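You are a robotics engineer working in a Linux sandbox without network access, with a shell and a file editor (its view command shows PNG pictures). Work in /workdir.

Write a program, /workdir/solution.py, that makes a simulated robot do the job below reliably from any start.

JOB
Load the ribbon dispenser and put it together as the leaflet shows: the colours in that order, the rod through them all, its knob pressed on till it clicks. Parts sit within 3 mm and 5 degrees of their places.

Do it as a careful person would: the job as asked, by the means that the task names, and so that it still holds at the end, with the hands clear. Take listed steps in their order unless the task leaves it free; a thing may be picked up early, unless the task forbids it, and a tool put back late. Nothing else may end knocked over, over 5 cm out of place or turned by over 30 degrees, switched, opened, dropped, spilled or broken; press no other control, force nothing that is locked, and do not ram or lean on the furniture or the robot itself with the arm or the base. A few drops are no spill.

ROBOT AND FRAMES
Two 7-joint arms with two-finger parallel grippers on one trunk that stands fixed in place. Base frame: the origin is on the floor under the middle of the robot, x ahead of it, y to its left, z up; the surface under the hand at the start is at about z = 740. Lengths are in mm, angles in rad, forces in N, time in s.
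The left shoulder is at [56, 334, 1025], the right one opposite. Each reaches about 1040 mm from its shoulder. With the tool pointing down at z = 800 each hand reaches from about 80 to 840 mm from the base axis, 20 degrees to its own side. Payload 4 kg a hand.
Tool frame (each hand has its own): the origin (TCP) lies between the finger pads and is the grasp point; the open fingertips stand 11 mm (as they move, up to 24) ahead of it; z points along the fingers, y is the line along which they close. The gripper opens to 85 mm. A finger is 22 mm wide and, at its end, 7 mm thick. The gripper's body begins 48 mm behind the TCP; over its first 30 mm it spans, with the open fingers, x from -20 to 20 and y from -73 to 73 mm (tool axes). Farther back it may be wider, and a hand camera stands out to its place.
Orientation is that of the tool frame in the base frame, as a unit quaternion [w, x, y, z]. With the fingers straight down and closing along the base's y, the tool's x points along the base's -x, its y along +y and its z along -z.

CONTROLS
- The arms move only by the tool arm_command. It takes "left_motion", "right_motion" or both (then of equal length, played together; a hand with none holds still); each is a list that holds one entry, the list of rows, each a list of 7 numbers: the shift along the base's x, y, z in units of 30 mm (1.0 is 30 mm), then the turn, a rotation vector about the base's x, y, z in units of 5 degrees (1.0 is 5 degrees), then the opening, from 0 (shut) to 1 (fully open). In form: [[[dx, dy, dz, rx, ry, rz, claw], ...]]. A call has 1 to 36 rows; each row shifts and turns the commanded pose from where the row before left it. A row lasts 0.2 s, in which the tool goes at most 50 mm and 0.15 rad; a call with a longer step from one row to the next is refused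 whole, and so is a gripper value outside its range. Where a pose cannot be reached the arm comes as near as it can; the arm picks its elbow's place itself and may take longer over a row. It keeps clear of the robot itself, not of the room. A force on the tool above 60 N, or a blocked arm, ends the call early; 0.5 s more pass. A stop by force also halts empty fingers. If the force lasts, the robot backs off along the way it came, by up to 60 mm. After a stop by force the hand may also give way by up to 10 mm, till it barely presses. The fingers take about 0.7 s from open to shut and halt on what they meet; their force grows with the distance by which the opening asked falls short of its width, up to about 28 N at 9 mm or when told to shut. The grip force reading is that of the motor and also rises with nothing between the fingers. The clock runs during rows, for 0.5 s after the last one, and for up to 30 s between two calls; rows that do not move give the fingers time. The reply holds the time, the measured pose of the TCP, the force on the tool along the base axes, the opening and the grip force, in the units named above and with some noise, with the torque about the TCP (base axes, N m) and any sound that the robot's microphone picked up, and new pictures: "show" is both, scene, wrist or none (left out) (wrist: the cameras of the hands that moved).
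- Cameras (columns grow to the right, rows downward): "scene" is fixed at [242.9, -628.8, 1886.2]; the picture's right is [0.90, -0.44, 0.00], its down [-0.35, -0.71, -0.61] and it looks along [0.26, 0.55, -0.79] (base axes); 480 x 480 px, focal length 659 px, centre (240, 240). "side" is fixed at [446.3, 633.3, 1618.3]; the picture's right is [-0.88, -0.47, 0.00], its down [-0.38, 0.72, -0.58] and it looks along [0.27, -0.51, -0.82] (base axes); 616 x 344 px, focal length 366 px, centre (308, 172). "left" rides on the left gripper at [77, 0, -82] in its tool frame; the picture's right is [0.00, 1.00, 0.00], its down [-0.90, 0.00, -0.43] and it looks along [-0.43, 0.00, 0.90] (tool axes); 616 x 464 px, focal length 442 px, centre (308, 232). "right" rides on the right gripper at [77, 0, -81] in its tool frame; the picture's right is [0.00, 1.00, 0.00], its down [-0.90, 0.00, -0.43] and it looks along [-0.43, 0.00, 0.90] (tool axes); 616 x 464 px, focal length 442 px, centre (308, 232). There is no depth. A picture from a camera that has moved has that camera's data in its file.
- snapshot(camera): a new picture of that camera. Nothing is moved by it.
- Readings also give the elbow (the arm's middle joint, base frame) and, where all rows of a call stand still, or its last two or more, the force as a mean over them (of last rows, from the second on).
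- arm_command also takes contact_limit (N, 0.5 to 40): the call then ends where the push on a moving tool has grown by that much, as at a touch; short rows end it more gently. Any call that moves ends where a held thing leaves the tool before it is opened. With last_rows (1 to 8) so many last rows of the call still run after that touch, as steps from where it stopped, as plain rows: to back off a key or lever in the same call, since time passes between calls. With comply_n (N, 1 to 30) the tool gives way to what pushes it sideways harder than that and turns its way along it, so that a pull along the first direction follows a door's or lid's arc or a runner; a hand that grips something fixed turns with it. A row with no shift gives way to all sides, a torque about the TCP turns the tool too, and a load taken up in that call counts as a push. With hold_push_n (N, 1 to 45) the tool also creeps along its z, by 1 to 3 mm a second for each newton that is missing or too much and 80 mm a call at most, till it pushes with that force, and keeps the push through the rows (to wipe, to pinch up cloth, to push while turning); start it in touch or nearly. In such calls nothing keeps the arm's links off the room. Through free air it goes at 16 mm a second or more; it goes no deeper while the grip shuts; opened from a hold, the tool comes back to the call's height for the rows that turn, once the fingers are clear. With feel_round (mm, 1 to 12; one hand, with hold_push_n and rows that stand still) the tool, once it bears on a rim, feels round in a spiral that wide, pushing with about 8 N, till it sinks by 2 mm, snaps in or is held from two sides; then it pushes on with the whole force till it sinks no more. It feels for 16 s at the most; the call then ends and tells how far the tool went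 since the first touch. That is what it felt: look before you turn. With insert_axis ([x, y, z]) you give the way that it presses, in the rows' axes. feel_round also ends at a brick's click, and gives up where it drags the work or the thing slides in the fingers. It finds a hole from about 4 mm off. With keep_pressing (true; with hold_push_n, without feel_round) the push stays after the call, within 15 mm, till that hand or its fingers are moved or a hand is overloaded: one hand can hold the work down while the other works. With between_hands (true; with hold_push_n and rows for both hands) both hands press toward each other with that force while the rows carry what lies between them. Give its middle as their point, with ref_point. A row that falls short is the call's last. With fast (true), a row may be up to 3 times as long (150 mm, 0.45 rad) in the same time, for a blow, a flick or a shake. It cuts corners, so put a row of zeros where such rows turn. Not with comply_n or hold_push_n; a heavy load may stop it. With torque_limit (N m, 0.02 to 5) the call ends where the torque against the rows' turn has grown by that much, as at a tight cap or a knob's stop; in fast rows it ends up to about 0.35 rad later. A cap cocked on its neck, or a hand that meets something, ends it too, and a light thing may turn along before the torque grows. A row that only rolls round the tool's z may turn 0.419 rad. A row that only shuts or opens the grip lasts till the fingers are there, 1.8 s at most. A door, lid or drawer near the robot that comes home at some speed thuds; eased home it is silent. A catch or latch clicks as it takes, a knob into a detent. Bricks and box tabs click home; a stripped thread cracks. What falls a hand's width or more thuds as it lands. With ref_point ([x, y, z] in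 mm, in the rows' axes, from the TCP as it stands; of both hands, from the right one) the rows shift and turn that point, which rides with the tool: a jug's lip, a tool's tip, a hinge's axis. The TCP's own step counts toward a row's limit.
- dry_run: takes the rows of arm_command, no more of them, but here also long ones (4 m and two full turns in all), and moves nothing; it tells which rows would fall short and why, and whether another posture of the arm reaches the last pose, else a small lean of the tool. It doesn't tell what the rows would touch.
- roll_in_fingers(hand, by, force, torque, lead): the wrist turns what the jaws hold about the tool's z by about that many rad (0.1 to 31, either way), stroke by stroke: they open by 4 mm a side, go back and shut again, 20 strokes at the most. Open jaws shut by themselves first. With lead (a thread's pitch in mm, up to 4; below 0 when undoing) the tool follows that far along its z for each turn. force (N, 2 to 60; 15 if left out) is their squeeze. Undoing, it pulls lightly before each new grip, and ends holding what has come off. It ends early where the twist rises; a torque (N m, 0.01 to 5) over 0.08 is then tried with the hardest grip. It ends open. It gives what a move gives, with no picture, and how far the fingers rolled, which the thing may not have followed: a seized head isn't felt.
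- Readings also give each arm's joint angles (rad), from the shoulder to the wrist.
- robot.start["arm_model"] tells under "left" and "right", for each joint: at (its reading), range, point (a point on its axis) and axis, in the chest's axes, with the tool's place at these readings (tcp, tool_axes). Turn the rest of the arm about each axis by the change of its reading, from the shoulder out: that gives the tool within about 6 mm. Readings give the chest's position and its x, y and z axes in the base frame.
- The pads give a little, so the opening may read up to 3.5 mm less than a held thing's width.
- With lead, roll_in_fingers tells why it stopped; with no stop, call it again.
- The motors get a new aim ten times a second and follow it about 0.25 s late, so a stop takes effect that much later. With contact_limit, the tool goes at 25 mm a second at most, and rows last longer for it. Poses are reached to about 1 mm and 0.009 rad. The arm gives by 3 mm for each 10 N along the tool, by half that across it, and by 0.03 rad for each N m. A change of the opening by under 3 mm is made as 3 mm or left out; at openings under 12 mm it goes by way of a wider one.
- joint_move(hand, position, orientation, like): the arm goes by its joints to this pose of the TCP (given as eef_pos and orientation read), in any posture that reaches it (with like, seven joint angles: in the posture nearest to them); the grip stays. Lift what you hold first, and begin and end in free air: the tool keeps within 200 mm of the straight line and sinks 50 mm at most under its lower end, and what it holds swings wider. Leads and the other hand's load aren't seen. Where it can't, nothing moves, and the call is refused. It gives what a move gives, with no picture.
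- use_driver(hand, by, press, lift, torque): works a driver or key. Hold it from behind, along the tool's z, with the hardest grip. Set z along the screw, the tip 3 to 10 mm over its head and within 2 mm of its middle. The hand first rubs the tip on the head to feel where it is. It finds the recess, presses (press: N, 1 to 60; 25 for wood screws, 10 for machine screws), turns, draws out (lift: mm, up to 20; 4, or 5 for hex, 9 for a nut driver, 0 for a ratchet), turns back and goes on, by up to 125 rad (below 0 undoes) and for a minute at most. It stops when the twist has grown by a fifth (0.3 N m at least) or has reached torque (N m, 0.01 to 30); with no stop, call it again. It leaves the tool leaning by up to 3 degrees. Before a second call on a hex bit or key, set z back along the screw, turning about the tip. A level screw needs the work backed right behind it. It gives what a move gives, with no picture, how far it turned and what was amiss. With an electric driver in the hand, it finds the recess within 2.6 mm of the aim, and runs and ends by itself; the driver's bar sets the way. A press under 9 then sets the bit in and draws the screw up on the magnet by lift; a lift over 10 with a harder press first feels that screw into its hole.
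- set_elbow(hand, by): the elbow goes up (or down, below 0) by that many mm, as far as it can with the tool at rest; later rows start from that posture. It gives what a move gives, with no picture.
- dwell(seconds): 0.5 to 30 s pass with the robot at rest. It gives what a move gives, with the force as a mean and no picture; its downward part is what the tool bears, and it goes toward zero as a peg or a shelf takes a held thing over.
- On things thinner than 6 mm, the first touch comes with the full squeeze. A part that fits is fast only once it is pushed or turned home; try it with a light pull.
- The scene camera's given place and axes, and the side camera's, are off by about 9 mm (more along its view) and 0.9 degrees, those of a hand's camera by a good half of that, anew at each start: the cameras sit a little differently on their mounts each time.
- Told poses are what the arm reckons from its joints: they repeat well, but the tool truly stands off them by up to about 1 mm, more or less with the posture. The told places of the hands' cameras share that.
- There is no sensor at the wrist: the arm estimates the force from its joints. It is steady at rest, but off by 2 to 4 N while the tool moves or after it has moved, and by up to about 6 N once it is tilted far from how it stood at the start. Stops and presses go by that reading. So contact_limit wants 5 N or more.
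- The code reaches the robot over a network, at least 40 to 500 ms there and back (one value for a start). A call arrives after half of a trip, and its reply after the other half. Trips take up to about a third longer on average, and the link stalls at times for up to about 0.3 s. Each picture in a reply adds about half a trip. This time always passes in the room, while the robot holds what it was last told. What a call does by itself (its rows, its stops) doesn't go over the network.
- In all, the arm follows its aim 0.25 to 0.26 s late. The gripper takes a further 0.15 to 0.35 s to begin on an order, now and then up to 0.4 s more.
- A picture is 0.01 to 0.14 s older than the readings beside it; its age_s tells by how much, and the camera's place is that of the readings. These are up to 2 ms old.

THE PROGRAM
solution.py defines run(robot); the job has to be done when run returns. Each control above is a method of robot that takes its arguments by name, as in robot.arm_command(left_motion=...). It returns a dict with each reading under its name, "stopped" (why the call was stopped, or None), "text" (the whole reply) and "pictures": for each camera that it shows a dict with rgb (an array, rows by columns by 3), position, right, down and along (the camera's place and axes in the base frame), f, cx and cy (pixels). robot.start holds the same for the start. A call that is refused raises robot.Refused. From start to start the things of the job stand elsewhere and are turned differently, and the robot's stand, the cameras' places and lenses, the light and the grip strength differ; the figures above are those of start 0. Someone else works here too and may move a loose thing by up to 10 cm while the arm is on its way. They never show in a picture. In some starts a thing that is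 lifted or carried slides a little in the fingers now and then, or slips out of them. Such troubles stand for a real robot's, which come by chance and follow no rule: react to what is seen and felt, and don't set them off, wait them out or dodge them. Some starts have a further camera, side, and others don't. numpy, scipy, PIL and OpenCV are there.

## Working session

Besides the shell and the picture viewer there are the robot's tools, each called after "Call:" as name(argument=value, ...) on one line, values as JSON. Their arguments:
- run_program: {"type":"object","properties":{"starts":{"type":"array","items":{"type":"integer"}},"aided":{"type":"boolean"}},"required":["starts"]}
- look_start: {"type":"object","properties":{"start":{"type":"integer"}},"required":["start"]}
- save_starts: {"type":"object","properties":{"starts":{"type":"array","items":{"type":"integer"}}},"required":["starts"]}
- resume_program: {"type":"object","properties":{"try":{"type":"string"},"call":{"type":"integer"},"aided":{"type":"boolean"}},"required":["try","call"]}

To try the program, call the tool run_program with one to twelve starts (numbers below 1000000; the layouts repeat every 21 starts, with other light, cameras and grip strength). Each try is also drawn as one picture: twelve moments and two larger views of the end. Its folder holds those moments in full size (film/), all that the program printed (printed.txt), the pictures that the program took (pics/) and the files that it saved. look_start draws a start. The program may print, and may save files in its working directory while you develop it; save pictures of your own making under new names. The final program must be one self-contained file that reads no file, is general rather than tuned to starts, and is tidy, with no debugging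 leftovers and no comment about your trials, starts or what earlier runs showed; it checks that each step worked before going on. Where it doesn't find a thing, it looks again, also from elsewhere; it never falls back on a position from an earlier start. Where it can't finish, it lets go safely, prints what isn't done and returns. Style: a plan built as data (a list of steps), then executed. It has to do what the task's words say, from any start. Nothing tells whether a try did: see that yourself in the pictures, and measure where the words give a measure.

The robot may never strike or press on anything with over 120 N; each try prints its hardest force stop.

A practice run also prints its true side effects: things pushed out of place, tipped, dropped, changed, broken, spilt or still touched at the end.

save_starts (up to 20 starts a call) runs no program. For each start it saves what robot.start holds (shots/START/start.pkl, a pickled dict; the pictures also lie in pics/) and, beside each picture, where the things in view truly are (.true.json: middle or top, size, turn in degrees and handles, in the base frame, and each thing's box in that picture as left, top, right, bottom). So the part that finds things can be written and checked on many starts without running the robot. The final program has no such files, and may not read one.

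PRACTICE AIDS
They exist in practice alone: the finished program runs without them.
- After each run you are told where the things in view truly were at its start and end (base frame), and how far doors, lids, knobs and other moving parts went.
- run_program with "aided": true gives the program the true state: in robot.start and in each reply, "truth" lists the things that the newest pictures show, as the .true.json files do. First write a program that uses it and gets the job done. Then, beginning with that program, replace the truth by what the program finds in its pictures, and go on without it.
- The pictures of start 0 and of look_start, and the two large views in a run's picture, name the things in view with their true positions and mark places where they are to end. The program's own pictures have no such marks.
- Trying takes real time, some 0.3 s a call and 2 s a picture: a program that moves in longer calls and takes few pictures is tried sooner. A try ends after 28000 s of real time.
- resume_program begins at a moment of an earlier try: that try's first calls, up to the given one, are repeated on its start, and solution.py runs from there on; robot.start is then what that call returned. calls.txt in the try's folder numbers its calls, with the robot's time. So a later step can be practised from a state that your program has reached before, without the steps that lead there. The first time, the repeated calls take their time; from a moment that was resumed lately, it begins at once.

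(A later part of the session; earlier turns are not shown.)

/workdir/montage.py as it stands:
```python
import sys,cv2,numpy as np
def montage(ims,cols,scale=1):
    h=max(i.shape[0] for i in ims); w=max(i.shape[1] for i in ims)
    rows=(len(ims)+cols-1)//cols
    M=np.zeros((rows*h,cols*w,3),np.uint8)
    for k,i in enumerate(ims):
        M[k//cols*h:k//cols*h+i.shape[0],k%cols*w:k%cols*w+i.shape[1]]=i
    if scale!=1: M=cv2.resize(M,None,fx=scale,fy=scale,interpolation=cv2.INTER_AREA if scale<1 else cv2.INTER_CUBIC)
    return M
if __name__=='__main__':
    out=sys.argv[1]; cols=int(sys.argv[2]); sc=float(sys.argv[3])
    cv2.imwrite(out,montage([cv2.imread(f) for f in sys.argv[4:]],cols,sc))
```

```bash
cd /workdir; cut -c1-170 runs/004_start8/printed.txt | head -100 | grep -v '^[a-z]*_\(joint\|elbow\|torque\|grasp\)' | cut -c1-330
```

```text
right go [ 450. -400. 1000.] err [-0.3  0.4  0.9] [ 0.23 -0.11  0.11] F [-1.2, -0.2, 1.0] open 85.3 None t 2.9
left go [500. 200. 900.] err [ 0.3  0.  -0.1] [0. 0. 0.] F [-0.5, -0.1, -0.5] open 85.3 None t 5.4
zero rows
[499.6, 199.1, 899.7] [0.0, 0.0, 1.0, 0.001] 6.9
[499.7, 199.2, 899.9] [0.0, 0.0, 1.0, 0.0] 7.7
[499.7, 199.2, 899.9] [0.0, 0.0, 1.0, 0.0] 8.5
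clock: 8.5
left_eef_pos: [499.7, 199.2, 899.9]
left_orientation: [0.0, 0.0, 1.0, 0.0]
left_wrist_force: [-0.5, 0.0, 0.4]
left_mean force: [-0.48, -0.06, 0.44]
left_opening: 85.3
right_eef_pos: [449.5, -399.9, 1000.6]
right_orientation: [0.0, 0.0, 1.0, 0.0]
right_wrist_force: [-0.1, 0.2, 1.8]
right_mean force: [0.0, 0.24, 1.68]
right_opening: 85.3
left joints allow a turn about the tool's z of: [6.283, -0.698]
chest position: [-0.2, 0.1, 1024.8]
chest axes: [[1.0, 0.0, 0.0], [0.0, 1.0, 0.0], [0.0, 0.0, 1.0]]
dict_keys(['stopped', 'text', 'clock', 'left_eef_pos', 'left_orientation', 'left_wrist_force', 'left_mean force', 'left_torque', 'left_opening', 'left_grasp_force', 'left
corrections
left go [500. 200. 900.] err [ 0.3  0.2 -0.2] [0. 0. 0.] F [-0.5, 0.5, 1.0] open 85.3 None t 9.2
left go [500. 200. 900.] err [ 0.2  0.1 -0.3] [0.11 0.   0.  ] F [-0.5, 0.4, 0.8] open 85.3 None t 10.0
left go [500. 200. 900.] err [0.4 0.  0.9] [0. 0. 0.] F [-0.2, -0.1, 1.0] open 85.3 None t 10.8
left go [500. 200. 900.] err [-1.  -0.5 -0.5] [0. 0. 0.] F [-0.1, 0.4, 0.6] open 85.3 None t 11.6
left go [500. 200. 900.] err [ 0.6  0.2 -0.5] [0.11 0.   0.  ] F [-0.4, -0.3, -0.6] open 85.3 None t 12.3
steps
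0.3 [500.5, 200.2, 899.8] [0.0, 0.0, 1.0, 0.0]
0.3 [500.5, 200.2, 899.7] [0.0, 0.0, 1.0, 0.0]
0.3 [501.4, 199.9, 900.0] [0.0, 0.0, 1.0, 0.0]
0.3 [501.4, 199.9, 900.0] [0.0, 0.0, 1.0, 0.0]
-0.3 [501.4, 199.9, 900.0] [0.0, 0.0, 1.0, 0.0]
-0.3 [501.3, 199.9, 900.0] [0.0, 0.0, 1.0, 0.0]
-0.3 [500.5, 200.3, 899.9] [0.0, 0.0, 1.0, 0.0]
1 [502.1, 200.8, 899.8] [0.0, 0.0, 1.0, 0.0]
1 [502.9, 200.2, 900.0] [0.0, 0.0, 1.0, 0.0]
1 [504.1, 200.7, 900.0] [0.0, 0.0, 1.0, 0.001]
-1 [502.5, 200.7, 900.0] [0.0, 0.0, 1.0, 0.0]
-1 [502.3, 200.0, 900.2] [0.0, 0.0, 1.0, 0.001]
-1 [501.2, 200.5, 900.2] [0.0, 0.0, 1.0, 0.0]
dwell [501.3, 200.5, 900.1] [0.0, 0.0, 1.0, 0.0] [-0.5, -0.2, -0.1]
dwell [501.2, 200.5, 900.2] [0.0, 0.0, 1.0, 0.0] [-0.6, -0.3, -0.1]
dwell [501.3, 200.5, 900.2] [0.0, 0.0, 1.0, 0.0] [-0.5, -0.2, 0.1]
left go [601.2  52.2 924.8] err [-0.7 -0.5 -0.5] [ 0.12 -0.11 -0.02] F [0.3, 0.2, 0.9] open 85.3 None t 29.0
left go [658.4  55.2 897.6] err [-53.4  -2.6  24.6] [  0.75 -18.38  -0.1 ] F [-0.2, -0.5, -0.9] open 85.3 None t 30.3
left go [551.2  49.6 903.7] err [ 0.8 -0.7 -0.4] [0.11 0.31 0.28] F [1.5, -0.6, 0.1] open 85.3 None t 32.4
left go [618.5  34.5 906.7] err [-51.7  10.4  -3. ] [  6.99 -14.26 -34.22] F [0.6, -0.5, -0.3] open 85.3 None t 34.3
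left go [637.8  19.2 924.8] err [-70.9  25.8 -21. ] [ 12.72 -11.21 -78.91] F [0.4, -0.4, -0.3] open 85.3 None t 35.1
left go [640.4 -30.8 903.7] err [-73.6  75.8   0.1] [ -4.65   1.77 -79.61] F [0.5, -0.3, -0.2] open 85.3 None t 36.0
left go [655.5  36.5 906.7] err [-88.6   8.5  -2.9] [  18.14   -6.21 -123.52] F [0.5, -0.4, -0.3] open 85.3 None t 36.9
left go [614.6  52.9 907.6] err [-47.8  -7.9  -3.8] [  51.8     5.66 -161.53] F [0.4, -0.4, -0.4] open 85.3 None t 37.8
left go [550. 150. 980.] err [  16.8 -105.   -76.2] [ 12.35 -11.47 -75.93] F [0.5, -0.4, -0.3] open 85.3 None t 38.6
left go [632.3 124.7 894.9] err [-65.5 -79.7   8.9] [ -0.31  -1.48 -79.6 ] F [0.4, -0.3, -0.4] open 85.3 None t 39.4
left go [629.1 186.5 887.8] err [ -63.3 -139.5   16.1] [ 29.51 -24.14 -76.47] F [-0.6, -0.8, -0.4] open 85.3 None t 40.2
left go [550. 150. 980.] err [-0.1  0.8 -0.4] [-0.23 -0.23  0.34] F [-0.2, -0.5, 0.5] open 85.3 None t 41.7
left go [658.4 155.3 887.8] err [-25.6  -0.6  21.9] [ 0.26 -5.05 -0.93] F [-0.3, -0.9, 0.3] open 85.3 None t 44.0
left go [663.6  55.4 852.8] err [-31.2  96.7  54.7] [ 0.26 -5.05 -0.93] F [-0.7, 0.1, -0.2] open 85.3 None t 44.8
left go [520.   47.9 887.2] err [-1.   0.1  0.2] [-0.11  0.3  -0.39] F [2.1, -0.3, -1.4] open 85.3 None t 47.2
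left go [420. 480. 900.] err [ 1.3 -0.9  0.7] [ 0.   -0.23  0.23] F [-0.3, -0.2, -0.1] open 85.3 None t 51.0
left go [421.3 479.1 900.7] err [ 0.   0.1 -0.1] [0. 0. 0.] F [-0.6, -0.1, 0.0] open 85.3 None t 51.7
left go [421.3 479.2 900.6] err [0.  0.  0.1] [0. 0. 0.] F [-0.4, -0.3, 0.2] open 85.3 None t 52.5
left go [421.3 479.2 900.7] err [ 0.4 -0.3  0. ] [0.11 0.11 0.11] F [-1.1, 0.2, -0.2] open 68.3 None t 53.8
left go [421.7 478.9 900.7] err [0.1 0.  0. ] [0. 0. 0.] F [-1.2, 0.2, -0.2] open 68.3 None t 54.7
left go [421.8 478.9 900.7] err [0. 0. 0.] [0. 0. 0.] F [-1.0, 0.2, -0.2] open 51.3 None t 56.2
left go [421.8 478.9 900.7] err [0. 0. 0.] [0. 0. 0.] F [-1.0, 0.1, -0.2] open 51.3 None t 56.9
left go [421.8 478.9 900.7] err [0. 0. 0.] [0. 0. 0.] F [-0.9, 0.2, -0.2] open 38.3 None t 58.2
left go [421.8 478.9 900.7] err [0. 0. 0.] [0. 0. 0.] F [-0.9, 0.3, -0.4] open 38.3 None t 59.0
left go [421.8 478.9 900.7] err [0. 0. 0.] [0. 0. 0.] F [-1.0, 0.1, -0.2] open 25.1 None t 60.2
left go [421.8 478.9 900.7] err [0. 0. 0.] [0. 0. 0.] F [-1.0, 0.2, -0.5] open 25.1 None t 61.0
left go [421.8 478.9 900.7] err [0. 0. 0.] [0. 0. 0.] F [-1.2, 0.2, -0.3] open 17.3 None t 62.3
left go [421.8 478.9 900.7] err [0. 0. 0.] [0. 0. 0.] F [-1.0, 0.2, -0.5] open 17.3 None t 63.0
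left go [421.8 478.9 900.7] err [0. 0. 0.] [0. 0. 0.] F [-1.0, 0.1, -0.3] open 8.9 None t 64.3
left go [421.8 478.9 900.7] err [0. 0. 0.] [0. 0. 0.] F [-1.0, 0.1, -0.1] open 8.9 None t 65.1
left go [421.8 478.9 900.7] err [0. 0. 0.] [0. 0. 0.] F [-1.1, 0.2, -0.3] open 0.0 None t 66.4
left go [421.8 478.9 900.7] err [0. 0. 0.] [0. 0. 0.] F [-1.1, 0.1, -0.2] open 0.0 None t 67.1
left go [ 450.  400. 1000.] err [-0.7  1.7 -0.1] [-0.11 -0.    0.11] F [-0.4, -1.2, 0.9] open 84.8 None t 69.4
right go [601.2  52.2 924.8] err [ 1.8 -0.4 -0.3] [-0.35  0.11 -0.14] F [1.1, -1.7, -0.9] open 85.3 None t 72.5
right go [658.4  55.2 897.6] err [-38.8  -1.9  18.1] [  0.87 -13.55  -0.04] F [0.0, -2.7, 2.8] open 85.3 None t 74.2
right go [551.2  49.6 903.7] err [-0.2 -0.3  0.3] [ 0.05 -0.17  0.03] F [-1.0, -0.2, -0.2] open 85.3 None t 76.3
right go [616.5  71.5 906.7] err [ 0.8  0.6 -0.1] [-0.02  0.26 -0.09] F [-0.4, -0.7, 0.8] open 85.3 None t 78.4
right go [634.2  88.8 924.8] err [-1.9 -1.5 -0.2] [ 0.42 -0.56  0.08] F [-1.2, -0.6, 2.1] open 85.3 None t 81.4
right go [631.6 138.8 903.7] err [  0.6 -51.3  20.5] [20.31  0.44  0.28] F [-1.0, -1.6, 1.5] open 85.3 None t 82.2
right go [653.5  73.5 906.7] err [-8.8  2.9  4.4] [ 0.28 -0.63 13.08] F [-0.3, -0.8, 1.5] open 85.3 None t 85.7
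right go [614.6  52.9 907.6] err [0.4 0.1 0. ] [ 0.25 -0.28 -0.4 ] F [-0.4, -1.7, 1.7] open 85.3 None t 88.4
right go [ 550. -150.  980.] err [ 0.4 -0.2 -0.4] [-0.16 -0.   -0.  ] F [0.6, -1.8, 0.9] open 85.3 None t 91.7
right go [639.7 -16.7 894.9] err [ 0.4 -0.  -0.3] [-0.28  0.07  0.09] F [-0.8, -0.8, 2.2] open 85.3 None t 93.3
right go [642.9 -78.5 887.8] err [-0.4 -0.4  0.4] [ 0.29 -0.42 -0.11] F [-0.4, -0.6, 1.4] open 85.3 None t 95.2
right go [ 550. -150.  980.] err [ 0.7  0.8 -0.8] [-0.23  0.11  0.  ] F [1.9, -2.0, 0.0] open 85.3 None t 98.4
right go [ 420. -400.  900.] err [ 1.  -0.4  0.3] [-0.23 -0.11  0.11] F [-1.2, -0.7, 2.5] open 85.3 None t 101.3
right go [ 421.  -400.4  900.3] err [-0.6 -0.9 -0.2] [-0.    0.11 -0.  ] F [-0.5, -0.2, 2.7] open 85.3 None t 102.8
right go [ 420.4 -401.3  900.1] err [0.  0.1 0.1] [0. 0. 0.] F [-0.7, -0.3, 2.6] open 85.3 None t 103.6
```

```bash
cd /workdir; grep -n 'joint\|elbow\|dict_keys' runs/004_start8/printed.txt | cut -c1-600; python3 -c "
import pickle
S=pickle.load(open('runs/004_start8/shots.pkl','rb'))
print(S[0][3].keys(), S[0][3]['text'], S[0][3]['taken'])
for s in S:
    if s[0]=='finger': print(s[3]['text']); break
s=pickle.load(open('shots/8/start.pkl','rb')); print(s['text'])
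"
```

```text
15:left_joint angles: [0.853, 0.627, 0.89, 1.712, -0.545, 1.07, -2.927]
16:left_elbow: [230.1, 146.2, 1362.9]
24:right_joint angles: [-0.756, 0.349, -0.775, 1.695, 0.26, 1.203, 3.058]
25:right_elbow: [157.0, -431.0, 1422.0]
26:left joints allow a turn about the tool's z of: [6.283, -0.698]
29:dict_keys(['stopped', 'text', 'clock', 'left_eef_pos', 'left_orientation', 'left_wrist_force', 'left_mean force', 'left_torque', 'left_opening', 'left_grasp_force', 'left_joint angles', 'left_elbow', 'right_eef_pos', 'right_orientation', 'right_wrist_force', 'right_mean force', 'right_torque', 'right_opening', 'right_grasp_force', 'right_joint angles', 'right_elbow', "left joints allow a turn about the tool's z of", 'chest position', 'chest axes', 'truth', 'pictures'])
dict_keys(['stopped', 'text', 'taken', 'truth']) taken 
clock: 52.5
left_eef_pos: [421.3, 479.2, 900.7]
left_orientation: [0.002, -0.002, 1.0, 0.0]
left_wrist_force: [-0.4, -0.3, 0.2]
left_mean force: [-0.5, -0.17, 0.01]
left_torque: [0.16, -0.08, -0.12]
left_opening: 85.3
left_grasp_force: 0.0
left_joint angles: [0.503, 0.963, 1.66, 1.948, -0.977, 1.429, -1.716]
left_elbow: [371.9, 173.0, 1259.9]
right_eef_pos: [449.5, -400.0, 1000.6]
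right_orientation: [0.0, 0.0, 1.0, 0.0]
right_wrist_force: [0.9, -1.7, 0.6]
right_mean force: [0.95, -1.67, 0.6]
right_torque: [0.36, 0.07, -0.02]
right_opening: 85.3
right_grasp_force: 0.0
right_joint angles: [-0.756, 0.349, -0.775, 1.695, 0.26, 1.203, 3.058]
right_elbow: [157.0, -431.0, 1422.0]
left joints allow a turn about the tool's z of: [6.283, -1.571]
chest position: [-0.2, 0.1, 1024.8]
chest axes: [[1.0, 0.0, 0.0], [0.0, 1.0, 0.0], [0.0, 0.0, 1.0]]
clock: 0.0
left_eef_pos: [513.8, 359.1, 1029.5]
left_orientation: [0.0, 0.0, 1.0, 0.0]
left_wrist_force: [0.0, 0.0, 0.0]
left_torque: [0.0, 0.0, 0.0]
left_opening: 85.3
left_grasp_force: 0.1
left_joint angles: [0.522, 0.456, 0.911, 1.482, -0.361, 1.381, -2.733]
left_elbow: [228.1, 242.2, 1400.0]
right_eef_pos: [373.6, -42.0, 1040.3]
right_orientation: [0.0, 0.0, 1.0, 0.0]
right_wrist_force: [0.0, 0.0, 0.0]
right_torque: [0.0, 0.0, 0.0]
right_opening: 85.3
right_grasp_force: 0.0
right_joint angles: [0.667, 0.297, -0.099, 1.527, 0.03, 1.319, 2.374]
right_elbow: [159.0, -259.0, 1427.0]
chest position: [-0.2, 0.1, 1024.8]
chest axes: [[1.0, 0.0, 0.0], [0.0, 1.0, 0.0], [0.0, 0.0, 1.0]]
```

```bash
cd /workdir; python3 -c "
import pickle,cv2,numpy as np
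from montage import montage
S=pickle.load(open('runs/004_start8/shots.pkl','rb'))
for i,s in enumerate(S): print(i,s[0],s[1],s[2]['position'],s[2]['along'],s[2]['rgb'].mean().round())
cv2.imwrite('v/a.png',montage([S[i][2]['rgb'][...,::-1] for i in (12,25,28,29,30,20)],3))
"
```

```text
0 frame left [ 524.    46.8 1005.7] [ 0.4297  0.0227 -0.9027] 116.0
1 frame left [ 530.9   48.2 1005.7] [ 0.4027  0.0159 -0.9152] 125.0
2 frame left [452.4  42.2 954. ] [ 0.7076  0.0434 -0.7053] 125.0
3 frame left [473.4  23.2 961.1] [ 0.6415  0.136  -0.7549] 118.0
4 frame left [473.5  23.3 961.2] [ 0.6416  0.1359 -0.7549] 115.0
5 frame left [473.5  23.3 961.2] [ 0.6415  0.1359 -0.7549] 120.0
6 frame left [473.5  23.3 961.2] [ 0.6415  0.1359 -0.7549] 122.0
7 frame left [473.5  23.3 961.2] [ 0.6415  0.1359 -0.7549] 113.0
8 frame left [473.5  23.3 961.2] [ 0.6415  0.1359 -0.7549] 115.0
9 frame left [472.7  25.5 961.9] [ 0.6382  0.131  -0.7586] 119.0
10 frame left [ 579.6  151.8 1007.9] [ 0.1825  0.0067 -0.9832] 116.0
11 frame left [ 579.2  149.3 1005.7] [ 0.1822  0.0074 -0.9833] 111.0
12 frame left [410.2  42.1 910. ] [ 0.8677  0.0415 -0.4954] 117.0
13 finger left [344.  478.1 981.5] [ 0.4337  0.001  -0.901 ] 185.0
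14 finger left [345.  477.6 981.8] [ 0.4299  0.0041 -0.9029] 174.0
15 finger left [345.  477.6 981.8] [ 0.4299  0.0041 -0.9029] 165.0
16 finger left [345.  477.6 981.8] [ 0.4299  0.0041 -0.9029] 185.0
17 finger left [345.  477.6 981.8] [ 0.4299  0.0041 -0.9029] 168.0
18 finger left [345.  477.6 981.8] [ 0.4299  0.0041 -0.9029] 171.0
19 finger left [345.  477.6 981.8] [ 0.4299  0.0041 -0.9029] 169.0
20 finger left [345.  477.6 981.8] [ 0.4299  0.0041 -0.9029] 184.0
21 frame right [ 525.9   48.5 1006.1] [ 0.4264  0.0161 -0.9044] 107.0
22 frame right [ 552.3   49.3 1005.4] [ 0.3244  0.02   -0.9457] 119.0
23 frame right [450.2  44.1 954.2] [ 0.7136  0.0382 -0.6995] 113.0
24 frame right [560.5 123.6 987.8] [ 0.3136 -0.2901 -0.9042] 113.0
25 frame right [ 626.9  163.3 1006. ] [ 0.0309 -0.4249 -0.9048] 124.0
26 frame right [ 626.9  163.4 1006.3] [ 0.0321 -0.4247 -0.9048] 130.0
27 frame right [681.  142.9 993.7] [-0.1988 -0.373  -0.9063] 126.0
28 frame right [ 659.    53.9 1010.8] [-9.270e-02 -8.000e-04 -9.957e-01] 114.0
29 frame right [634.5  79.3 952.8] [ 0.0338 -0.651  -0.7584] 119.0
30 frame right [639.8 -35.3 991.3] [ 0.0101 -0.0913 -0.9957] 107.0
31 finger right [ 343.4 -401.4  981.7] [ 0.4299 -0.003  -0.9029] 177.0
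32 finger right [ 342.9 -400.8  981.6] [ 0.4296 -0.003  -0.903 ] 163.0
33 finger right [ 342.9 -400.8  981.6] [ 0.4297 -0.003  -0.903 ] 158.0
34 finger right [ 342.9 -400.8  981.6] [ 0.4297 -0.003  -0.903 ] 167.0
35 finger right [ 342.9 -400.8  981.6] [ 0.4297 -0.003  -0.903 ] 148.0
36 finger right [ 342.9 -400.8  981.6] [ 0.4296 -0.003  -0.903 ] 169.0
37 finger right [ 342.9 -400.8  981.6] [ 0.4297 -0.003  -0.903 ] 157.0
38 finger right [ 342.9 -400.8  981.6] [ 0.4297 -0.003  -0.903 ] 166.0
```

View /workdir/v/a.png

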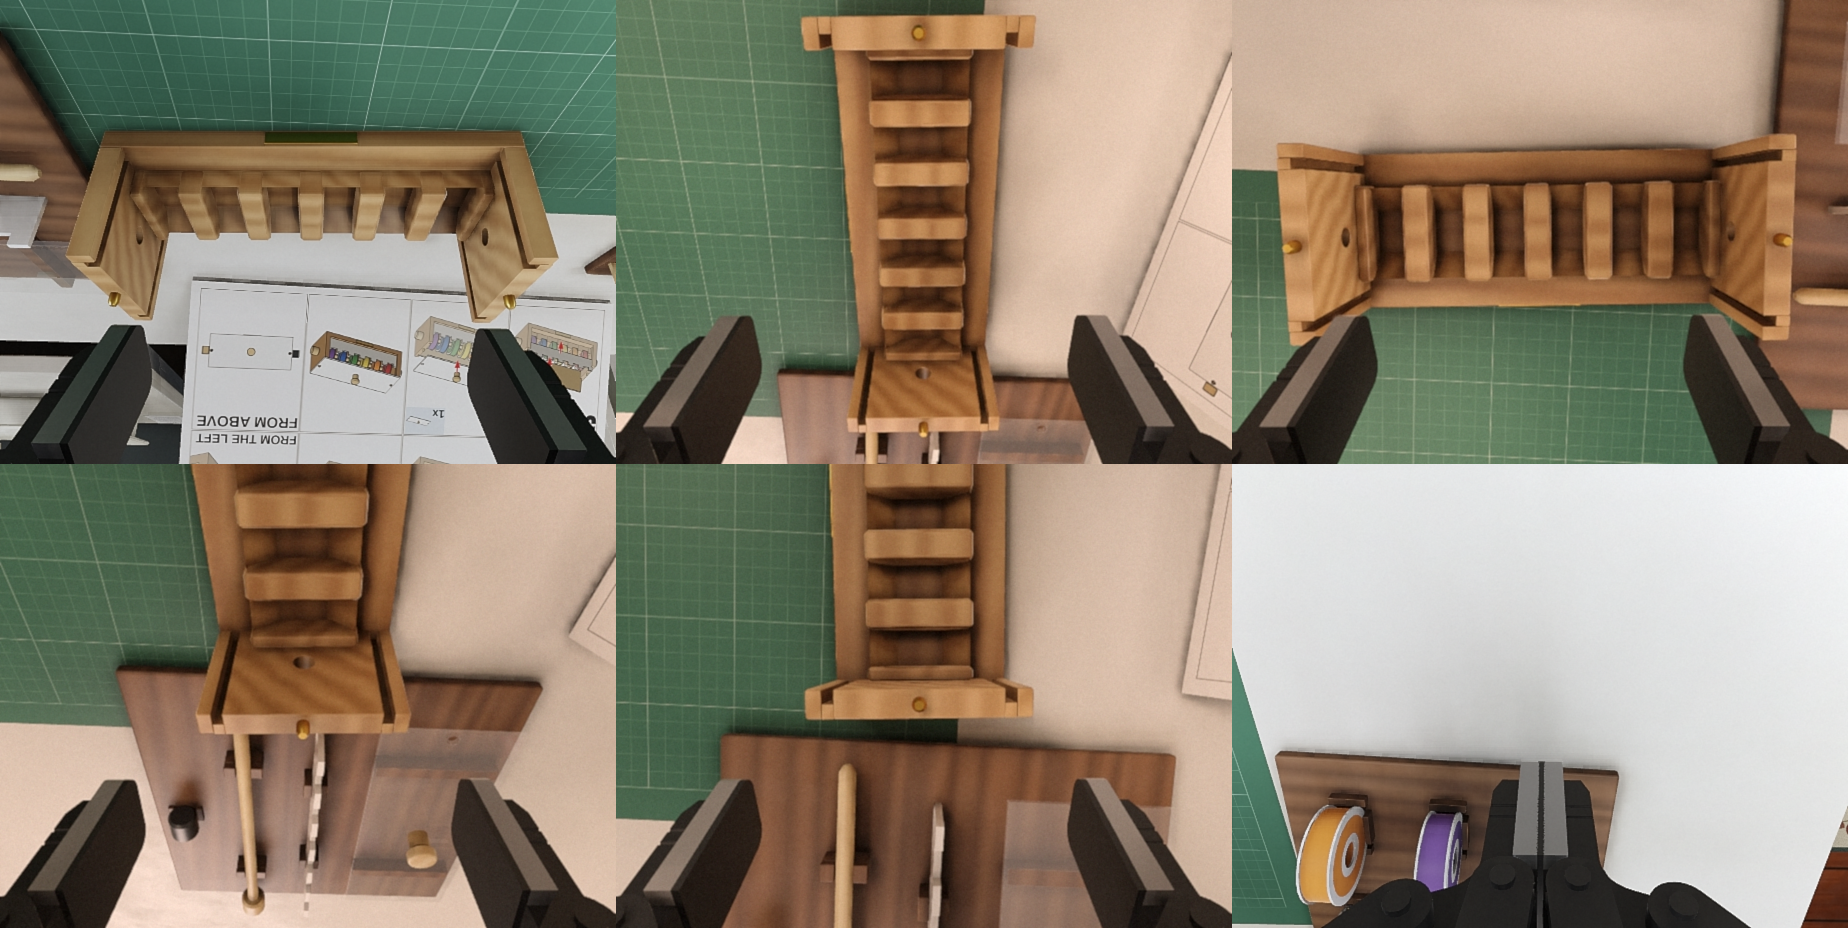

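```bash
cd /workdir; cat > ba.py <<'E'
import numpy as np, cv2, pickle
from scipy.optimize import least_squares
from scipy.spatial.transform import Rotation as Rot
def cam(p):
    R=np.array([p['right'],p['down'],p['along']],float).T
    u,_,v=np.linalg.svd(R); return np.array(p['position'],float),u@v
def corr(p,x):
    c,R=cam(p); return c+R@x[:3], R@Rot.from_rotvec(x[3:6]).as_matrix()
def matches(P):
    sift=cv2.SIFT_create(4000,contrastThreshold=0.008)
    K=[]
    for p in P:
        g=cv2.cvtColor(p['rgb'],cv2.COLOR_RGB2GRAY); m=np.full(g.shape,255,np.uint8); m[305:,:170]=0; m[305:,450:]=0
        k,d=sift.detectAndCompute(g,m); K.append((np.array([a.pt for a in k])+0.5-0.25,d))
    M=[]
    for i in range(len(P)):
        for j in range(i):
            if np.linalg.norm(P[i]['position']-P[j]['position'])<15: continue
            mm=cv2.BFMatcher().knnMatch(K[i][1],K[j][1],k=2)
            mm=[a for a,b in mm if a.distance<0.7*b.distance]
            if len(mm)<5: continue
            a=K[i][0][[m.queryIdx for m in mm]]; b=K[j][0][[m.trainIdx for m in mm]]
            M.append([i,j,a,b])
    return M
def rays(p,uv,c,R,df=0,k1=0):
    d=(uv-[p['cx'],p['cy']])/(p['f']+df); d=d*(1+k1*(d**2).sum(1,keepdims=True))
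    d=np.c_[d,np.ones(len(d))]@R.T; return d/np.linalg.norm(d,axis=1,keepdims=True)
def epi(P,M,C,df=0,k1=0,pts=False):
    out=[];X=[]
    for i,j,a,b in M:
        da=rays(P[i],a,*C[i],df,k1); db=rays(P[j],b,*C[j],df,k1); n=np.cross(da,db); nn=np.linalg.norm(n,axis=1); t=C[j][0]-C[i][0]
        s=(np.cross(t,db)*n).sum(1)/nn**2
        out.append(n@t/nn/np.clip(np.abs(s),100,None)*442/1.4); X.append(C[i][0]+da*s[:,None])
    return (out,X) if pts else np.concatenate(out)
def solve(P,free=False,verbose=True):
    M=matches(P); x=np.zeros(8+6*len(P))
    def cams(x):
        return [corr(p,x[:6]+x[8+6*i:14+6*i]) for i,p in enumerate(P)]
    for th in (25,6,2,1.2):
        r,X=epi(P,M,cams(x),x[6],x[7],True)
        M2=[]
        for m,rr,xx in zip(M,r,X):
            ok=(abs(rr)<th)&(xx[:,2]>715)&(xx[:,2]<900)
            if ok.sum()>3: M2.append([m[0],m[1],m[2][ok],m[3][ok]])
        pri=np.r_[[1/8]*3,[1/0.015]*3,(1/10 if free else 100),(1/0.05 if free else 1e5),np.tile([1/.5]*3+[1/.0015]*3,len(P))]*0.4
        x=least_squares(lambda x:np.r_[epi(P,M2,cams(x),x[6],x[7]),x*pri],x,loss='soft_l1',f_scale=0.7,x_scale=1/pri,max_nfev=15).x
    r,X=epi(P,M2,cams(x),x[6],x[7],True); X=np.concatenate(X)
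    if verbose:
        print('n',len(X),'rms',np.concatenate(r).std().round(2),'t',x[:3].round(2),'r',np.degrees(x[3:6]).round(2),'df,k1',x[6:8].round(4))
        e=x[8:].reshape(-1,6); print('view t',e[:,:3].std(0).round(2),'r',np.degrees(e[:,3:]).std(0).round(3))
        h,b=np.histogram(X[:,2],np.arange(730,830,1)); print([(int(bb),int(hh)) for hh,bb in zip(h,b) if hh>len(X)/60])
    return x,cams(x)
if __name__=='__main__':
    S=pickle.load(open('runs/004_start8/shots.pkl','rb'))
    P=[S[i][2] for i in range(21,31)]
    solve(P,True)
    x,C=solve(P)
    pickle.dump((P,C),open('ba004.pkl','wb'))
E
time python3 ba.py
```

```text
n 881 rms 0.47 t [  14.84    7.17 -180.45] r [ 1.11 -1.95 -1.46] df,k1 [ 3.0207989e+03 -7.7000000e-03]
view t [0.41 0.97 1.35] r [4.866 0.072 0.406]
[(761, 19), (762, 15), (763, 25), (764, 23), (765, 44), (766, 43), (767, 53), (768, 59), (769, 69), (770, 74), (771, 68), (772, 23), (773, 17), (774, 21), (779, 17), (782, 19), (783, 21)]
n 715 rms 0.51 t [ 3.87 -0.29  0.9 ] r [-0.04 -0.53  0.42] df,k1 [ 0.0001 -0.    ]
view t [0.23 0.28 0.51] r [0.051 0.066 0.061]
[(739, 12), (754, 13), (757, 13), (760, 12), (762, 15), (763, 17), (764, 16), (765, 32), (766, 30), (767, 59), (768, 43), (769, 21), (812, 13), (813, 13), (814, 15), (815, 36), (816, 21)]
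real	0m18.466s
user	0m28.262s
sys	0m0.240s
```

```bash
cd /workdir; cat > lib1.py <<'E'
import numpy as np, pickle
from scipy.spatial.transform import Rotation as Rot
DOWN=np.diag([-1.,1.,-1.])
def rz(a): return Rot.from_rotvec([0,0,np.radians(a)]).as_matrix()
def ry(a): return Rot.from_rotvec([0,np.radians(a),0]).as_matrix()
def rx(a): return Rot.from_rotvec([np.radians(a),0,0]).as_matrix()
def tool(yaw,pitch=0,roll=0): return rz(yaw)@ry(pitch)@rx(roll)@DOWN
def yaw_of(R): return np.degrees(np.arctan2(-R[0,1],R[1,1]))%360
CAMP=np.array([77,0,-82.]); CAMA=np.array([-0.43,0,0.903])
SH={'left':np.array([60,330,1025.]),'right':np.array([60,-330,1025.])}
def reach(h,p,R): return np.linalg.norm(np.array(p)-R[:,2]*310-SH[h])
def planar(h,p,yaw):
    d=np.array(p)+[0,0,310]-SH[h]; az=np.arctan2(d[1],d[0]); L=np.linalg.norm(d); a,b=420.8,314.4
    j4=np.pi-np.arccos((a*a+b*b-L*L)/(2*a*b)); j2=np.arccos(d[2]/L)-np.arccos((a*a+L*L-b*b)/(2*a*L))
    s=-1 if h=='left' else 1
    return [float(v) for v in (s*az,j2,0,j4,0,np.pi-j2-j4,s*(np.radians(yaw)-np.pi-az))]
class Arm:
    def __init__(s,robot): s.r=robot; s.last=robot.start; s.grip={'left':1.,'right':1.}; s.shots=[]; s.aim={}; s.truth={}; s.note(robot.start)
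    def note(s,r):
        for t in r.get('truth',[]):
            if t['name']!='ribbon reel': s.truth[t['name']]=t
    def pose(s,h):
        q=s.last[h+'_orientation']
        return np.array(s.last[h+'_eef_pos'],float),Rot.from_quat([q[1],q[2],q[3],q[0]]).as_matrix()
    def log(s,h,tag,p,R):
        p1,R1=s.pose(h)
        print(h[0],tag,np.round(p,1),'err',np.round(p1-p,1),np.round(np.degrees(Rot.from_matrix(R1@R.T).as_rotvec()),2),'F',s.last[h+'_wrist_force'],'o',s.last[h+'_opening'],s.last[h+'_grasp_force'],'J',np.round(s.last[h+'_joint angles'],1),s.last['stopped'] or '','t',s.last['clock'],'r%d'%reach(h,p,R),[ (k,v) for k,v in s.last.items() if 'sound' in k or 'heard' in k] or '')
    def home(s,h,p,yaw=180):
        R=tool(yaw); q=Rot.from_matrix(R).as_quat()
        s.last=s.r.joint_move(hand=h,position=[float(v) for v in p],orientation=[q[3],q[0],q[1],q[2]],like=planar(h,p,yaw)); s.aim[h]=(np.array(p,float),R); s.log(h,'home',p,R)
    def go(s,h,p=None,R=None,g=None,step=45,show='none',hold=0,**k):
        p0,R0=s.aim[h]
        p=p0 if p is None else np.array(p,float); R=R0 if R is None else R
        if g is not None: s.grip[h]=g/85
        y0,y1=yaw_of(R0),yaw_of(R); T0=rz(-y0)@R0; w=Rot.from_matrix(rz(-y1)@R@T0.T).as_rotvec(); d=p-p0
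        n=int(max(1,np.ceil(np.linalg.norm(d)/step),np.ceil((np.linalg.norm(w)+np.radians(abs(y1-y0)))/0.14)))
        Rs=[rz(y0+(y1-y0)*i/n)@Rot.from_rotvec(w*i/n).as_matrix()@T0 for i in range(n+1)]
        rows=[[float(v) for v in (*(d/n/30),*(np.degrees(Rot.from_matrix(Rs[i+1]@Rs[i].T).as_rotvec())/5),s.grip[h])] for i in range(n)]+[[0]*6+[s.grip[h]]]*hold
        for i in range(0,len(rows),36):
            s.last=s.r.arm_command(**{h+'_motion':[rows[i:i+36]]},show=show,**k)
            if s.last['stopped']: break
        p1,R1=s.pose(h)
        ok=not s.last['stopped'] and np.linalg.norm(p1-p)<4 and Rot.from_matrix(R1@R.T).magnitude()<0.03
        s.aim[h]=(p,R) if ok else (p1,R1)
        s.log(h,'go',p,R)
        return s.last
    def snap(s,h,name=''):
        r=s.r.snapshot(camera=h); s.note(r)
        s.shots.append((name,h,r['pictures'][h],{k:v for k,v in s.last.items() if k!='pictures'},r.get('truth')))
        return r
    def look(s,h,target,dist,R,name=''):
        p=np.array(target)-R@CAMA*dist-R@CAMP
        if reach(h,p,R)>730: print('skip',name,reach(h,p,R)); return
        s.go(h,p,R); return s.snap(h,name)
    def save(s): pickle.dump(s.shots,open('shots.pkl','wb'))
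E
cat > ex3.py <<'E'
def run(robot):
    a=Arm(robot)
    try: work(a)
    finally: a.save()
def work(a):
    a.home('right',[450,-350,1020]); a.home('left',[450,330,1020])
    def get(n): t=a.truth[n]; return np.array(t['centre']),t['yaw']+90
    F,fy=get('dispenser frame')
    a.look('left',F,330,tool(180+fy,25),'far')
    R=tool(180+fy,12)
    a.go('left',F+[0,0,80],R,g=24)
    a.snap('left','pre')
    G=np.array([F[0],F[1],778])
    a.go('left',G,step=10,contact_limit=8)
    a.go('left',g=0); a.go('left',hold=3); print(a.last['left_mean force'])
    a.snap('left','grip')
    a.go('left',G+[0,0,35],step=8,hold=3); print(a.last['left_mean force'])
    a.snap('left','lift')
    W=np.array([450,0,782.])
    a.go('left',[450,0,813],tool(180,12),step=25)
    a.snap('left','carried')
    a.go('left',[450,0,776],step=6,contact_limit=6)
    a.go('left',g=22); a.go('left',[450,0,900]); a.go('left',g=85)
    for h,sg in (('left',1),('right',-1)):
        for yaw,til,d in ((180,25,260),(180,0,260),(180,-20,260),(135,10,240),(90,0,260),(270,0,260),(225,10,240)):
            a.look(h,W,d,tool(yaw,til),'frame')
        yo=180+90*sg
        a.look(h,W+[0,108*sg,37],165,tool(yo,25),'walltop')
        a.look(h,W+[0,108*sg,37],165,tool(yo,0),'walltop')
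        a.look(h,W+[0,114*sg,10],200,tool(yo,-25),'wallout')
        a.look(h,W+[0,108*sg,37],165,tool(180,10),'walltop')
        a.look(h,W+[0,-102*sg,10],200,tool(yo,-15),'wallin')
        a.go(h,[450,330*sg,1000],tool(180))
    P,py=get('back panel')
    a.look('left',P+[-70,0,0],330,tool(180+py,30),'rack')
    n=rz(py)@[1,0,0]
    for lean in range(0,30):
        R=tool(90+py,0,-lean); G=P+[0,0,41]
        if reach('left',G+[0,0,25],R)<722: break
    print('lean',lean,R[:,2])
    a.go('left',G+[0,0,30]-n*10,R,g=30)
    a.snap('left','prepanel')
    G=P+[0,0,32]-R[:,2]*8
    a.go('left',G,step=8,contact_limit=8)
    a.go('left',g=0); a.go('left',hold=3); print(a.last['left_mean force'],a.last['left_torque'])
    a.snap('left','gp'); a.snap('scene','gp')
    a.go('left',G+[0,0,25],step=4,hold=3); print(a.last['left_mean force'],a.last['left_torque'])
    a.snap('left','gp'); a.snap('scene','gp')
    print(a.truth['back panel'],a.truth['reel rack'])
    a.go('left',[600,400,900],tool(90),step=20)
    a.snap('left','gp'); a.snap('scene','gp')
    print(a.truth['back panel'],a.truth['reel rack'])
E
cat lib1.py ex3.py > solution.py
```

```text
(no output)
```

Call:
run_program(starts=[2], aided=true)

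```text
start 2: the program ran to its end; ended at 156 s after 83 calls; force stops 0; side effects: ribbon back is still touched; picture: runs/005_start2/film.png
truly, at the start (base frame, mm): dispenser frame middle [741.0, 151.0, 782.0], turned -62.0 degrees; ribbon reel middle [745.0, 481.0, 777.0], turned -163.0 degrees; ribbon reel middle [677.0, 391.0, 777.0], turned -163.0 degrees; ribbon reel middle [765.0, 419.0, 777.0], turned -163.0 degrees; ribbon reel middle [638.0, 515.0, 777.0], turned -163.0 degrees; ribbon reel middle [726.0, 543.0, 777.0], turned -163.0 degrees; ribbon reel middle [657.0, 453.0, 777.0], turned -163.0 degrees; back panel middle [824.0, 505.0, 781.0], turned -73.0 degrees; notched guide middle [755.0, -175.0, 766.0], turned -90.0 degrees; reel rod middle [706.0, -175.0, 764.0], turned 0.0 degrees; dispenser lid middle [838.0, -175.0, 773.0], turned -90.0 degrees; end knob middle [655.0, -175.0, 759.0], turned 180.0 degrees; reel rack middle [729.0, 476.0, 752.0], turned -73.0 degrees
truly, at the end (base frame, mm): dispenser frame middle [450.0, -1.0, 782.0], turned -90.0 degrees; ribbon reel middle [688.0, 447.0, 777.0], turned -174.0 degrees; ribbon reel middle [604.0, 372.0, 777.0], turned 66.0 degrees; ribbon reel middle [661.0, 378.0, 781.0], turned 7.0 degrees; ribbon reel middle [590.0, 501.0, 777.0], turned -174.0 degrees; ribbon reel middle [681.0, 511.0, 777.0], turned 6.0 degrees; ribbon reel middle [597.0, 437.0, 777.0], turned -174.0 degrees; back panel middle [601.0, 401.0, 859.0], turned -90.0 degrees; notched guide middle [755.0, -175.0, 766.0], turned -90.0 degrees; reel rod middle [706.0, -175.0, 764.0], turned 0.0 degrees; dispenser lid middle [838.0, -175.0, 773.0], turned -90.0 degrees; end knob middle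 [655.0, -175.0, 759.0], turned 180.0 degrees; reel rack middle [671.0, 445.0, 752.0], turned -84.0 degrees; rod board middle [760.0, -175.0, 752.0], turned -90.0 degrees
.3]  t 114.8 r565 
r go [ 450.  -101.9  886. ] err [-0.3  0.1  1.3] [0.08 0.08 0.16] F [-0.2, 0.7, -0.9] o 85.2 0.2 J [ 0.6  0.5  0.2  1.7 -0.1  0.9 -2. ]  t 116.8 r483 
r go [ 450.  -163.8  877.6] err [-0.9 -0.2  1.3] [-0.01  0.14  0.11] F [1.5, 0.2, -1.8] o 85.2 0.1 J [-0.1  0.5 -0.3  2.  -0.5  0.7 -1.3]  t 119.0 r413 
r go [ 432.4 -108.   883.9] err [ 0.2 -0.2  1.2] [0.1  0.13 0.12] F [1.2, -0.1, -0.2] o 85.2 0.2 J [ 0.4  0.4 -0.3  1.9  0.4  0.7 -0.9]  t 123.4 r421 
r go [450.   67.8 884.9] err [ 0.4 -1.1  1. ] [ 0.11  0.18 -0.14] F [0.4, -0.4, -1.0] o 85.2 0.1 J [ 0.6  0.6 -0.1  1.6 -0.2  0.8 -2.1]  t 127.7 r527 
r go [ 450. -330. 1000.] err [-0.4 -0.6  1.4] [0.11 0.23 0.11] F [-0.5, 0.6, 0.0] o 85.2 0.2 J [-0.2  0.3 -0.3  1.7  0.1  1.2 -0.1]  t 131.8 r483 
l go [ 704.5  489.9 1000.5] err [ 1.4 -0.8  0.1] [-0.12  0.19  0.25] F [-0.5, 0.7, 1.8] o 85.2 0.2 J [-0.2  0.5  0.   1.4  0.   0.7 -0.1]  t 134.1 r564 
lean 14 [ 0.23135106  0.07073112 -0.97029573]
l go [814.4 502.1 852. ] err [1.3 0.  1.1] [-0.18 -0.25  0.11] F [-0.1, -1.0, 2.2] o 30.4 0.0 J [-0.3  1.2 -0.3  0.5  0.3  1.2  1.4]  t 139.4 r710 
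l go [822.1 504.4 820.8] err [ 1.7 -0.   0.5] [-0.18 -0.25  0.11] F [0.4, -0.8, 3.8] o 30.4 0.1 J [-0.3  1.2 -0.3  0.5  0.3  1.2  1.4]  t 141.9 r713 
l go [822.1 504.4 820.8] err [ 0.1 -0.1  0.4] [-0.13  1.01  0.2 ] F [1.5, -2.5, 2.2] o 6.0 42.7 J [-0.3  1.3 -0.3  0.4  0.3  1.2  1.4]  t 143.7 r713 
l go [822.1 504.4 820.8] err [-0.  -0.3  0.4] [-0.12  1.    0.14] F [1.8, -2.5, 2.6] o 6.0 42.7 J [-0.3  1.3 -0.3  0.4  0.3  1.2  1.4]  t 145.3 r713 
[1.66, -2.44, 2.44] [0.09, 0.3, 0.0]
l go [822.1 504.4 845.8] err [ 0.5 -0.2 -0.5] [-0.12  1.    0.14] F [-1.8, -0.4, 0.6] o 4.3 41.6 J [-0.3  1.3 -0.3  0.4  0.3  1.3  1.4]  t 149.8 r717 
[-0.16, -1.26, 0.43] [-0.2, 0.3, 0.06]
{'name': 'back panel', 'centre': [831.0, 508.0, 806.0], 'size': [213.0, 4.0, 66.0], 'yaw': -73.0, 'tilt': 10, 'foot_top_z': [773.0, 838.0]} {'name': 'reel rack', 'centre': [740.0, 480.0, 766.0], 'size': [220.0, 250.0, 24.0], 'yaw': -73.0, 'tilt': 7, 'foot_top_z': [740.0, 792.0]}
l go [600. 400. 900.] err [1.2 0.3 0.6] [ 0.16 -0.    0.32] F [-0.1, -0.7, 1.4] o 4.0 41.2 J [-0.3  0.7 -0.4  1.3  0.3  1.1  1.5]  t 154.9 r575 
{'name': 'back panel', 'centre': [601.0, 401.0, 859.0], 'size': [213.0, 4.0, 66.0], 'yaw': -90.0, 'tilt': 0, 'foot_top_z': [826.0, 892.0]} {'name': 'reel rack', 'centre': [671.0, 445.0, 752.0], 'size': [220.0, 250.0, 24.0], 'yaw': -84.0, 'tilt': 0, 'foot_top_z': [740.0, 764.0]}
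```

```bash
cd /workdir; head -32 runs/005_start2/printed.txt | cut -c1-200;  python3 -c "
import pickle,cv2,numpy as np
from montage import montage
S=pickle.load(open('runs/005_start2/shots.pkl','rb'))
print([(i,s[0],s[1][0]) for i,s in enumerate(S)])
cv2.imwrite('v/a.png',montage([S[i][2]['rgb'][...,::-1] for i in (0,2,5,12,14,16)],3))
"
```

```text
r home [ 450 -350 1020] err [ 0.5 -0.7 -0.3] [ 0.23 -0.11  0.11] F [-0.4, 0.5, -0.2] o 85.2 0.0 J [-0.   0.2  0.   1.7 -0.   1.2  0.1]  t 7.5 r495 
l home [ 450  330 1020] err [ 0.2 -0.2 -0.1] [0.11 0.23 0.  ] F [1.4, -0.1, 1.2] o 85.2 0.1 J [ 0.   0.2  0.   1.7 -0.   1.2  0. ]  t 16.3 r495 
l go [ 712.3  135.8 1005.2] err [0.4 0.7 0.6] [-0.08  0.09  0.09] F [-0.8, -1.3, 2.2] o 85.2 0.0 J [ 0.5  0.7  0.2  1.   0.2  1.1 -1. ]  t 19.5 r649 
l go [741. 151. 862.] err [-0.2  0.  -0.2] [-0.08  0.15  0.04] F [1.1, 0.3, 2.4] o 24.4 0.1 J [ 0.4  1.   0.1  0.8  0.1  1.2 -0.8]  t 22.7 r673 
l go [741. 151. 778.] err [ 0.2 -0.4 -0.5] [-0.1   0.26  0.05] F [-0.5, -1.6, 3.6] o 24.4 0.2 J [ 0.4  1.1  0.1  0.9  0.1  1.  -0.8]  t 27.3 r660 
l go [741. 151. 778.] err [ 0.1 -0.2 -0.1] [-0.08  0.15  0.04] F [-0.4, -1.1, 3.6] o 14.4 45.5 J [ 0.4  1.1  0.1  0.9  0.1  1.  -0.8]  t 28.7 r660 
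l go [741. 151. 778.] err [ 0.1 -0.5 -0.2] [-0.1   0.26  0.05] F [0.3, -0.8, 2.8] o 14.4 44.7 J [ 0.4  1.1  0.1  0.9  0.1  1.  -0.8]  t 30.3 r660 
[0.23, -0.76, 3.5]
l go [741. 151. 813.] err [ 0.4 -0.6 -0.5] [-0.1   0.26  0.05] F [0.7, -1.7, -0.9] o 14.4 44.7 J [ 0.4  1.1  0.1  0.9  0.1  1.1 -0.8]  t 33.2 r664 
[0.72, -1.78, -0.95]
l go [450.   0. 813.] err [ 0.6 -0.4  0.9] [-0.23  0.07 -0.02] F [2.1, -0.4, 0.0] o 14.4 44.3 J [ 0.8  0.7  0.   1.8  0.2  0.6 -1. ]  t 37.2 r472 
l go [450.   0. 776.] err [ 0.6 -0.6  2.1] [0.   0.18 0.  ] F [1.3, -0.8, 3.3] o 14.4 44.9 J [ 0.8  0.7  0.   1.8  0.2  0.5 -1. ]  t 40.0 r466 
l go [450.   0. 776.] err [ 0.2 -0.4  2. ] [0.   0.29 0.  ] F [0.9, -1.0, 1.2] o 22.1 0.0 J [ 0.8  0.7  0.   1.8  0.2  0.5 -1. ]  t 42.2 r466 
l go [450.   0. 900.] err [-0.3 -0.  -0.9] [0.11 0.29 0.01] F [0.2, -0.8, 2.1] o 22.1 0.0 J [ 0.8  0.5  0.   1.7  0.2  0.8 -0.9]  t 44.3 r496 
l go [450.   0. 900.] err [-0.2 -0.  -0.6] [0.   0.29 0.  ] F [0.1, -0.7, 2.1] o 85.2 0.2 J [ 0.8  0.5  0.   1.7  0.2  0.8 -0.9]  t 46.2 r496 
l go [417.    0.  935.2] err [ 0.1 -0.4 -1. ] [0.   0.18 0.  ] F [0.2, 1.6, 0.9] o 85.2 0.1 J [ 1.1  0.4  0.2  1.9  0.5  0.7 -1.3]  t 47.5 r443 
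l go [484.8  -0.  934.8] err [-0.3  0.  -0.5] [-0.23  0.11  0.  ] F [-0.7, 0.0, 1.8] o 85.2 0.1 J [ 0.6  0.6 -0.1  1.3  0.   1.2 -0.7]  t 49.7 r581 
l go [535.   -0.  913.7] err [ 0.  -1.4  0.2] [-0.04 -0.08 -0.23] F [0.1, -2.1, 2.8] o 85.2 0.0 J [ 0.5  1.  -0.1  0.7 -0.1  1.7 -0.6]  t 51.7 r691 
l go [451.7  -1.7 919.2] err [ 0.1 -0.6 -0.1] [ 0.02 -0.07 -0.09] F [1.8, 0.5, 2.4] o 85.2 0.1 J [ 0.5  0.5 -0.3  1.7  0.2  0.8 -0.1]  t 55.1 r501 
l go [450.  -34.8 934.8] err [ 0.4 -0.6  0. ] [-0.16  0.    0.  ] F [0.5, 0.0, 1.6] o 85.2 0.1 J [ 0.5  0.7 -0.5  1.3  0.3  1.2  0.6]  t 57.8 r577 
l go [450.   34.8 934.8] err [ 0.1 -1.8 -0.3] [-0.   -0.16  0.32] F [0.1, -1.0, 1.3] o 85.2 0.0 J [ 0.9  0.5  0.3  1.5 -0.2  1.1 -2.1]  t 63.7 r536 
l go [451.7   1.7 919.2] err [ 0.5 -1.  -0.1] [-0.28 -0.05  0.08] F [0.3, -0.1, 2.4] o 85.2 0.0 J [ 0.9  0.6  0.2  1.5  0.1  1.1 -1.6]  t 67.1 r546 
l go [450.   74.2 877.2] err [ 0.9 -0.3 -0.3] [0.08 0.04 0.18] F [-0.8, -3.3, 2.6] o 85.2 0.0 J [ 1.   0.8  0.5  1.4  0.   1.3 -2.2]  t 70.1 r565 
l go [450.  101.9 886. ] err [ 0.6 -0.9 -0.1] [ 0.24 -0.24 -0.16] F [-0.1, -2.5, 3.2] o 85.2 0.0 J [ 0.8  0.5  0.3  1.7 -0.2  0.9 -1.9]  t 72.2 r483 
l go [450.  163.8 877.6] err [ 0.4 -0.2 -0.3] [ 0.09 -0.25 -0.03] F [0.3, -1.0, 0.4] o 85.2 0.0 J [ 0.   0.5 -0.1  2.  -0.6  0.7 -1.2]  t 74.3 r413 
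l go [432.4 108.  883.9] err [ 0.4 -0.4 -0.3] [ 0.01  0.13 -0.11] F [-0.3, -0.2, 3.1] o 85.2 0.1 J [ 0.5  0.4 -0.2  1.9  0.3  0.7 -0.8]  t 78.8 r421 
l go [450.  -67.8 884.9] err [ 0.6 -0.1  0.3] [-0.11 -0.16  0.02] F [-0.6, -0.6, 2.0] o 85.2 0.0 J [ 0.7  0.6  0.   1.6 -0.3  0.8 -2. ]  t 83.2 r527 
l go [ 450.  330. 1000.] err [ 1.8 -0.9 -0.7] [0.23 0.11 0.11] F [1.2, -2.0, 1.6] o 85.2 0.1 J [-0.1  0.3 -0.1  1.7  0.   1.2 -0. ]  t 88.1 r483 
r go [417.    0.  935.2] err [-0.2  0.9  0. ] [-0.06 -0.18 -0.25] F [0.0, -0.8, 0.0] o 85.2 0.1 J [ 0.9  0.4 -0.1  1.9  0.6  0.7 -1.4]  t 90.7 r443 
r go [484.8  -0.  934.8] err [-0.4 -0.2  0.2] [ 0.34 -0.    0.11] F [1.1, -0.6, -1.5] o 85.2 0.0 J [ 0.5  0.7 -0.3  1.3  0.2  1.2 -0.8]  t 93.0 r581 
r go [535.   -0.  913.7] err [-0.3 -0.2  0.1] [-0.23  0.04  0.04] F [0.3, 0.8, -0.4] o 85.2 0.1 J [ 0.4  1.  -0.3  0.7  0.1  1.7 -0.6]  t 95.2 r691 
r go [451.7  -1.7 919.2] err [-0.5 -0.6  1.2] [ 0.03 -0.31  0.18] F [-0.6, 0.3, -0.2] o 85.2 0.1 J [ 0.8  0.6 -0.   1.5  0.2  1.1 -1.7]  t 98.5 r546 
[(0, 'far', 'l'), (1, 'pre', 'l'), (2, 'grip', 'l'), (3, 'lift', 'l'), (4, 'carried', 'l'), (5, 'frame', 'l'), (6, 'frame', 'l'), (7, 'frame', 'l'), (8, 'frame', 'l'), (9, 'frame', 'l'), (10, 'frame', 'l'), (11, 'frame', 'l'), (12, 'walltop', 'l'), (13, 'walltop', 'l'), (14, 'wallout', 'l'), (15, 'walltop', 'l'), (16, 'wallin', 'l'), (17, 'frame', 'r'), (18, 'frame', 'r'), (19, 'frame', 'r'), (20, 'frame', 'r'), (21, 'frame', 'r'), (22, 'frame', 'r'), (23, 'frame', 'r'), (24, 'walltop', 'r'), (25, 'walltop', 'r'), (26, 'wallout', 'r'), (27, 'walltop', 'r'), (28, 'wallin', 'r'), (29, 'rack', 'l'), (30, 'prepanel', 'l'), (31, 'gp', 'l'), (32, 'gp', 's'), (33, 'gp', 'l'), (34, 'gp', 's'), (35, 'gp', 'l'), (36, 'gp', 's')]
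```

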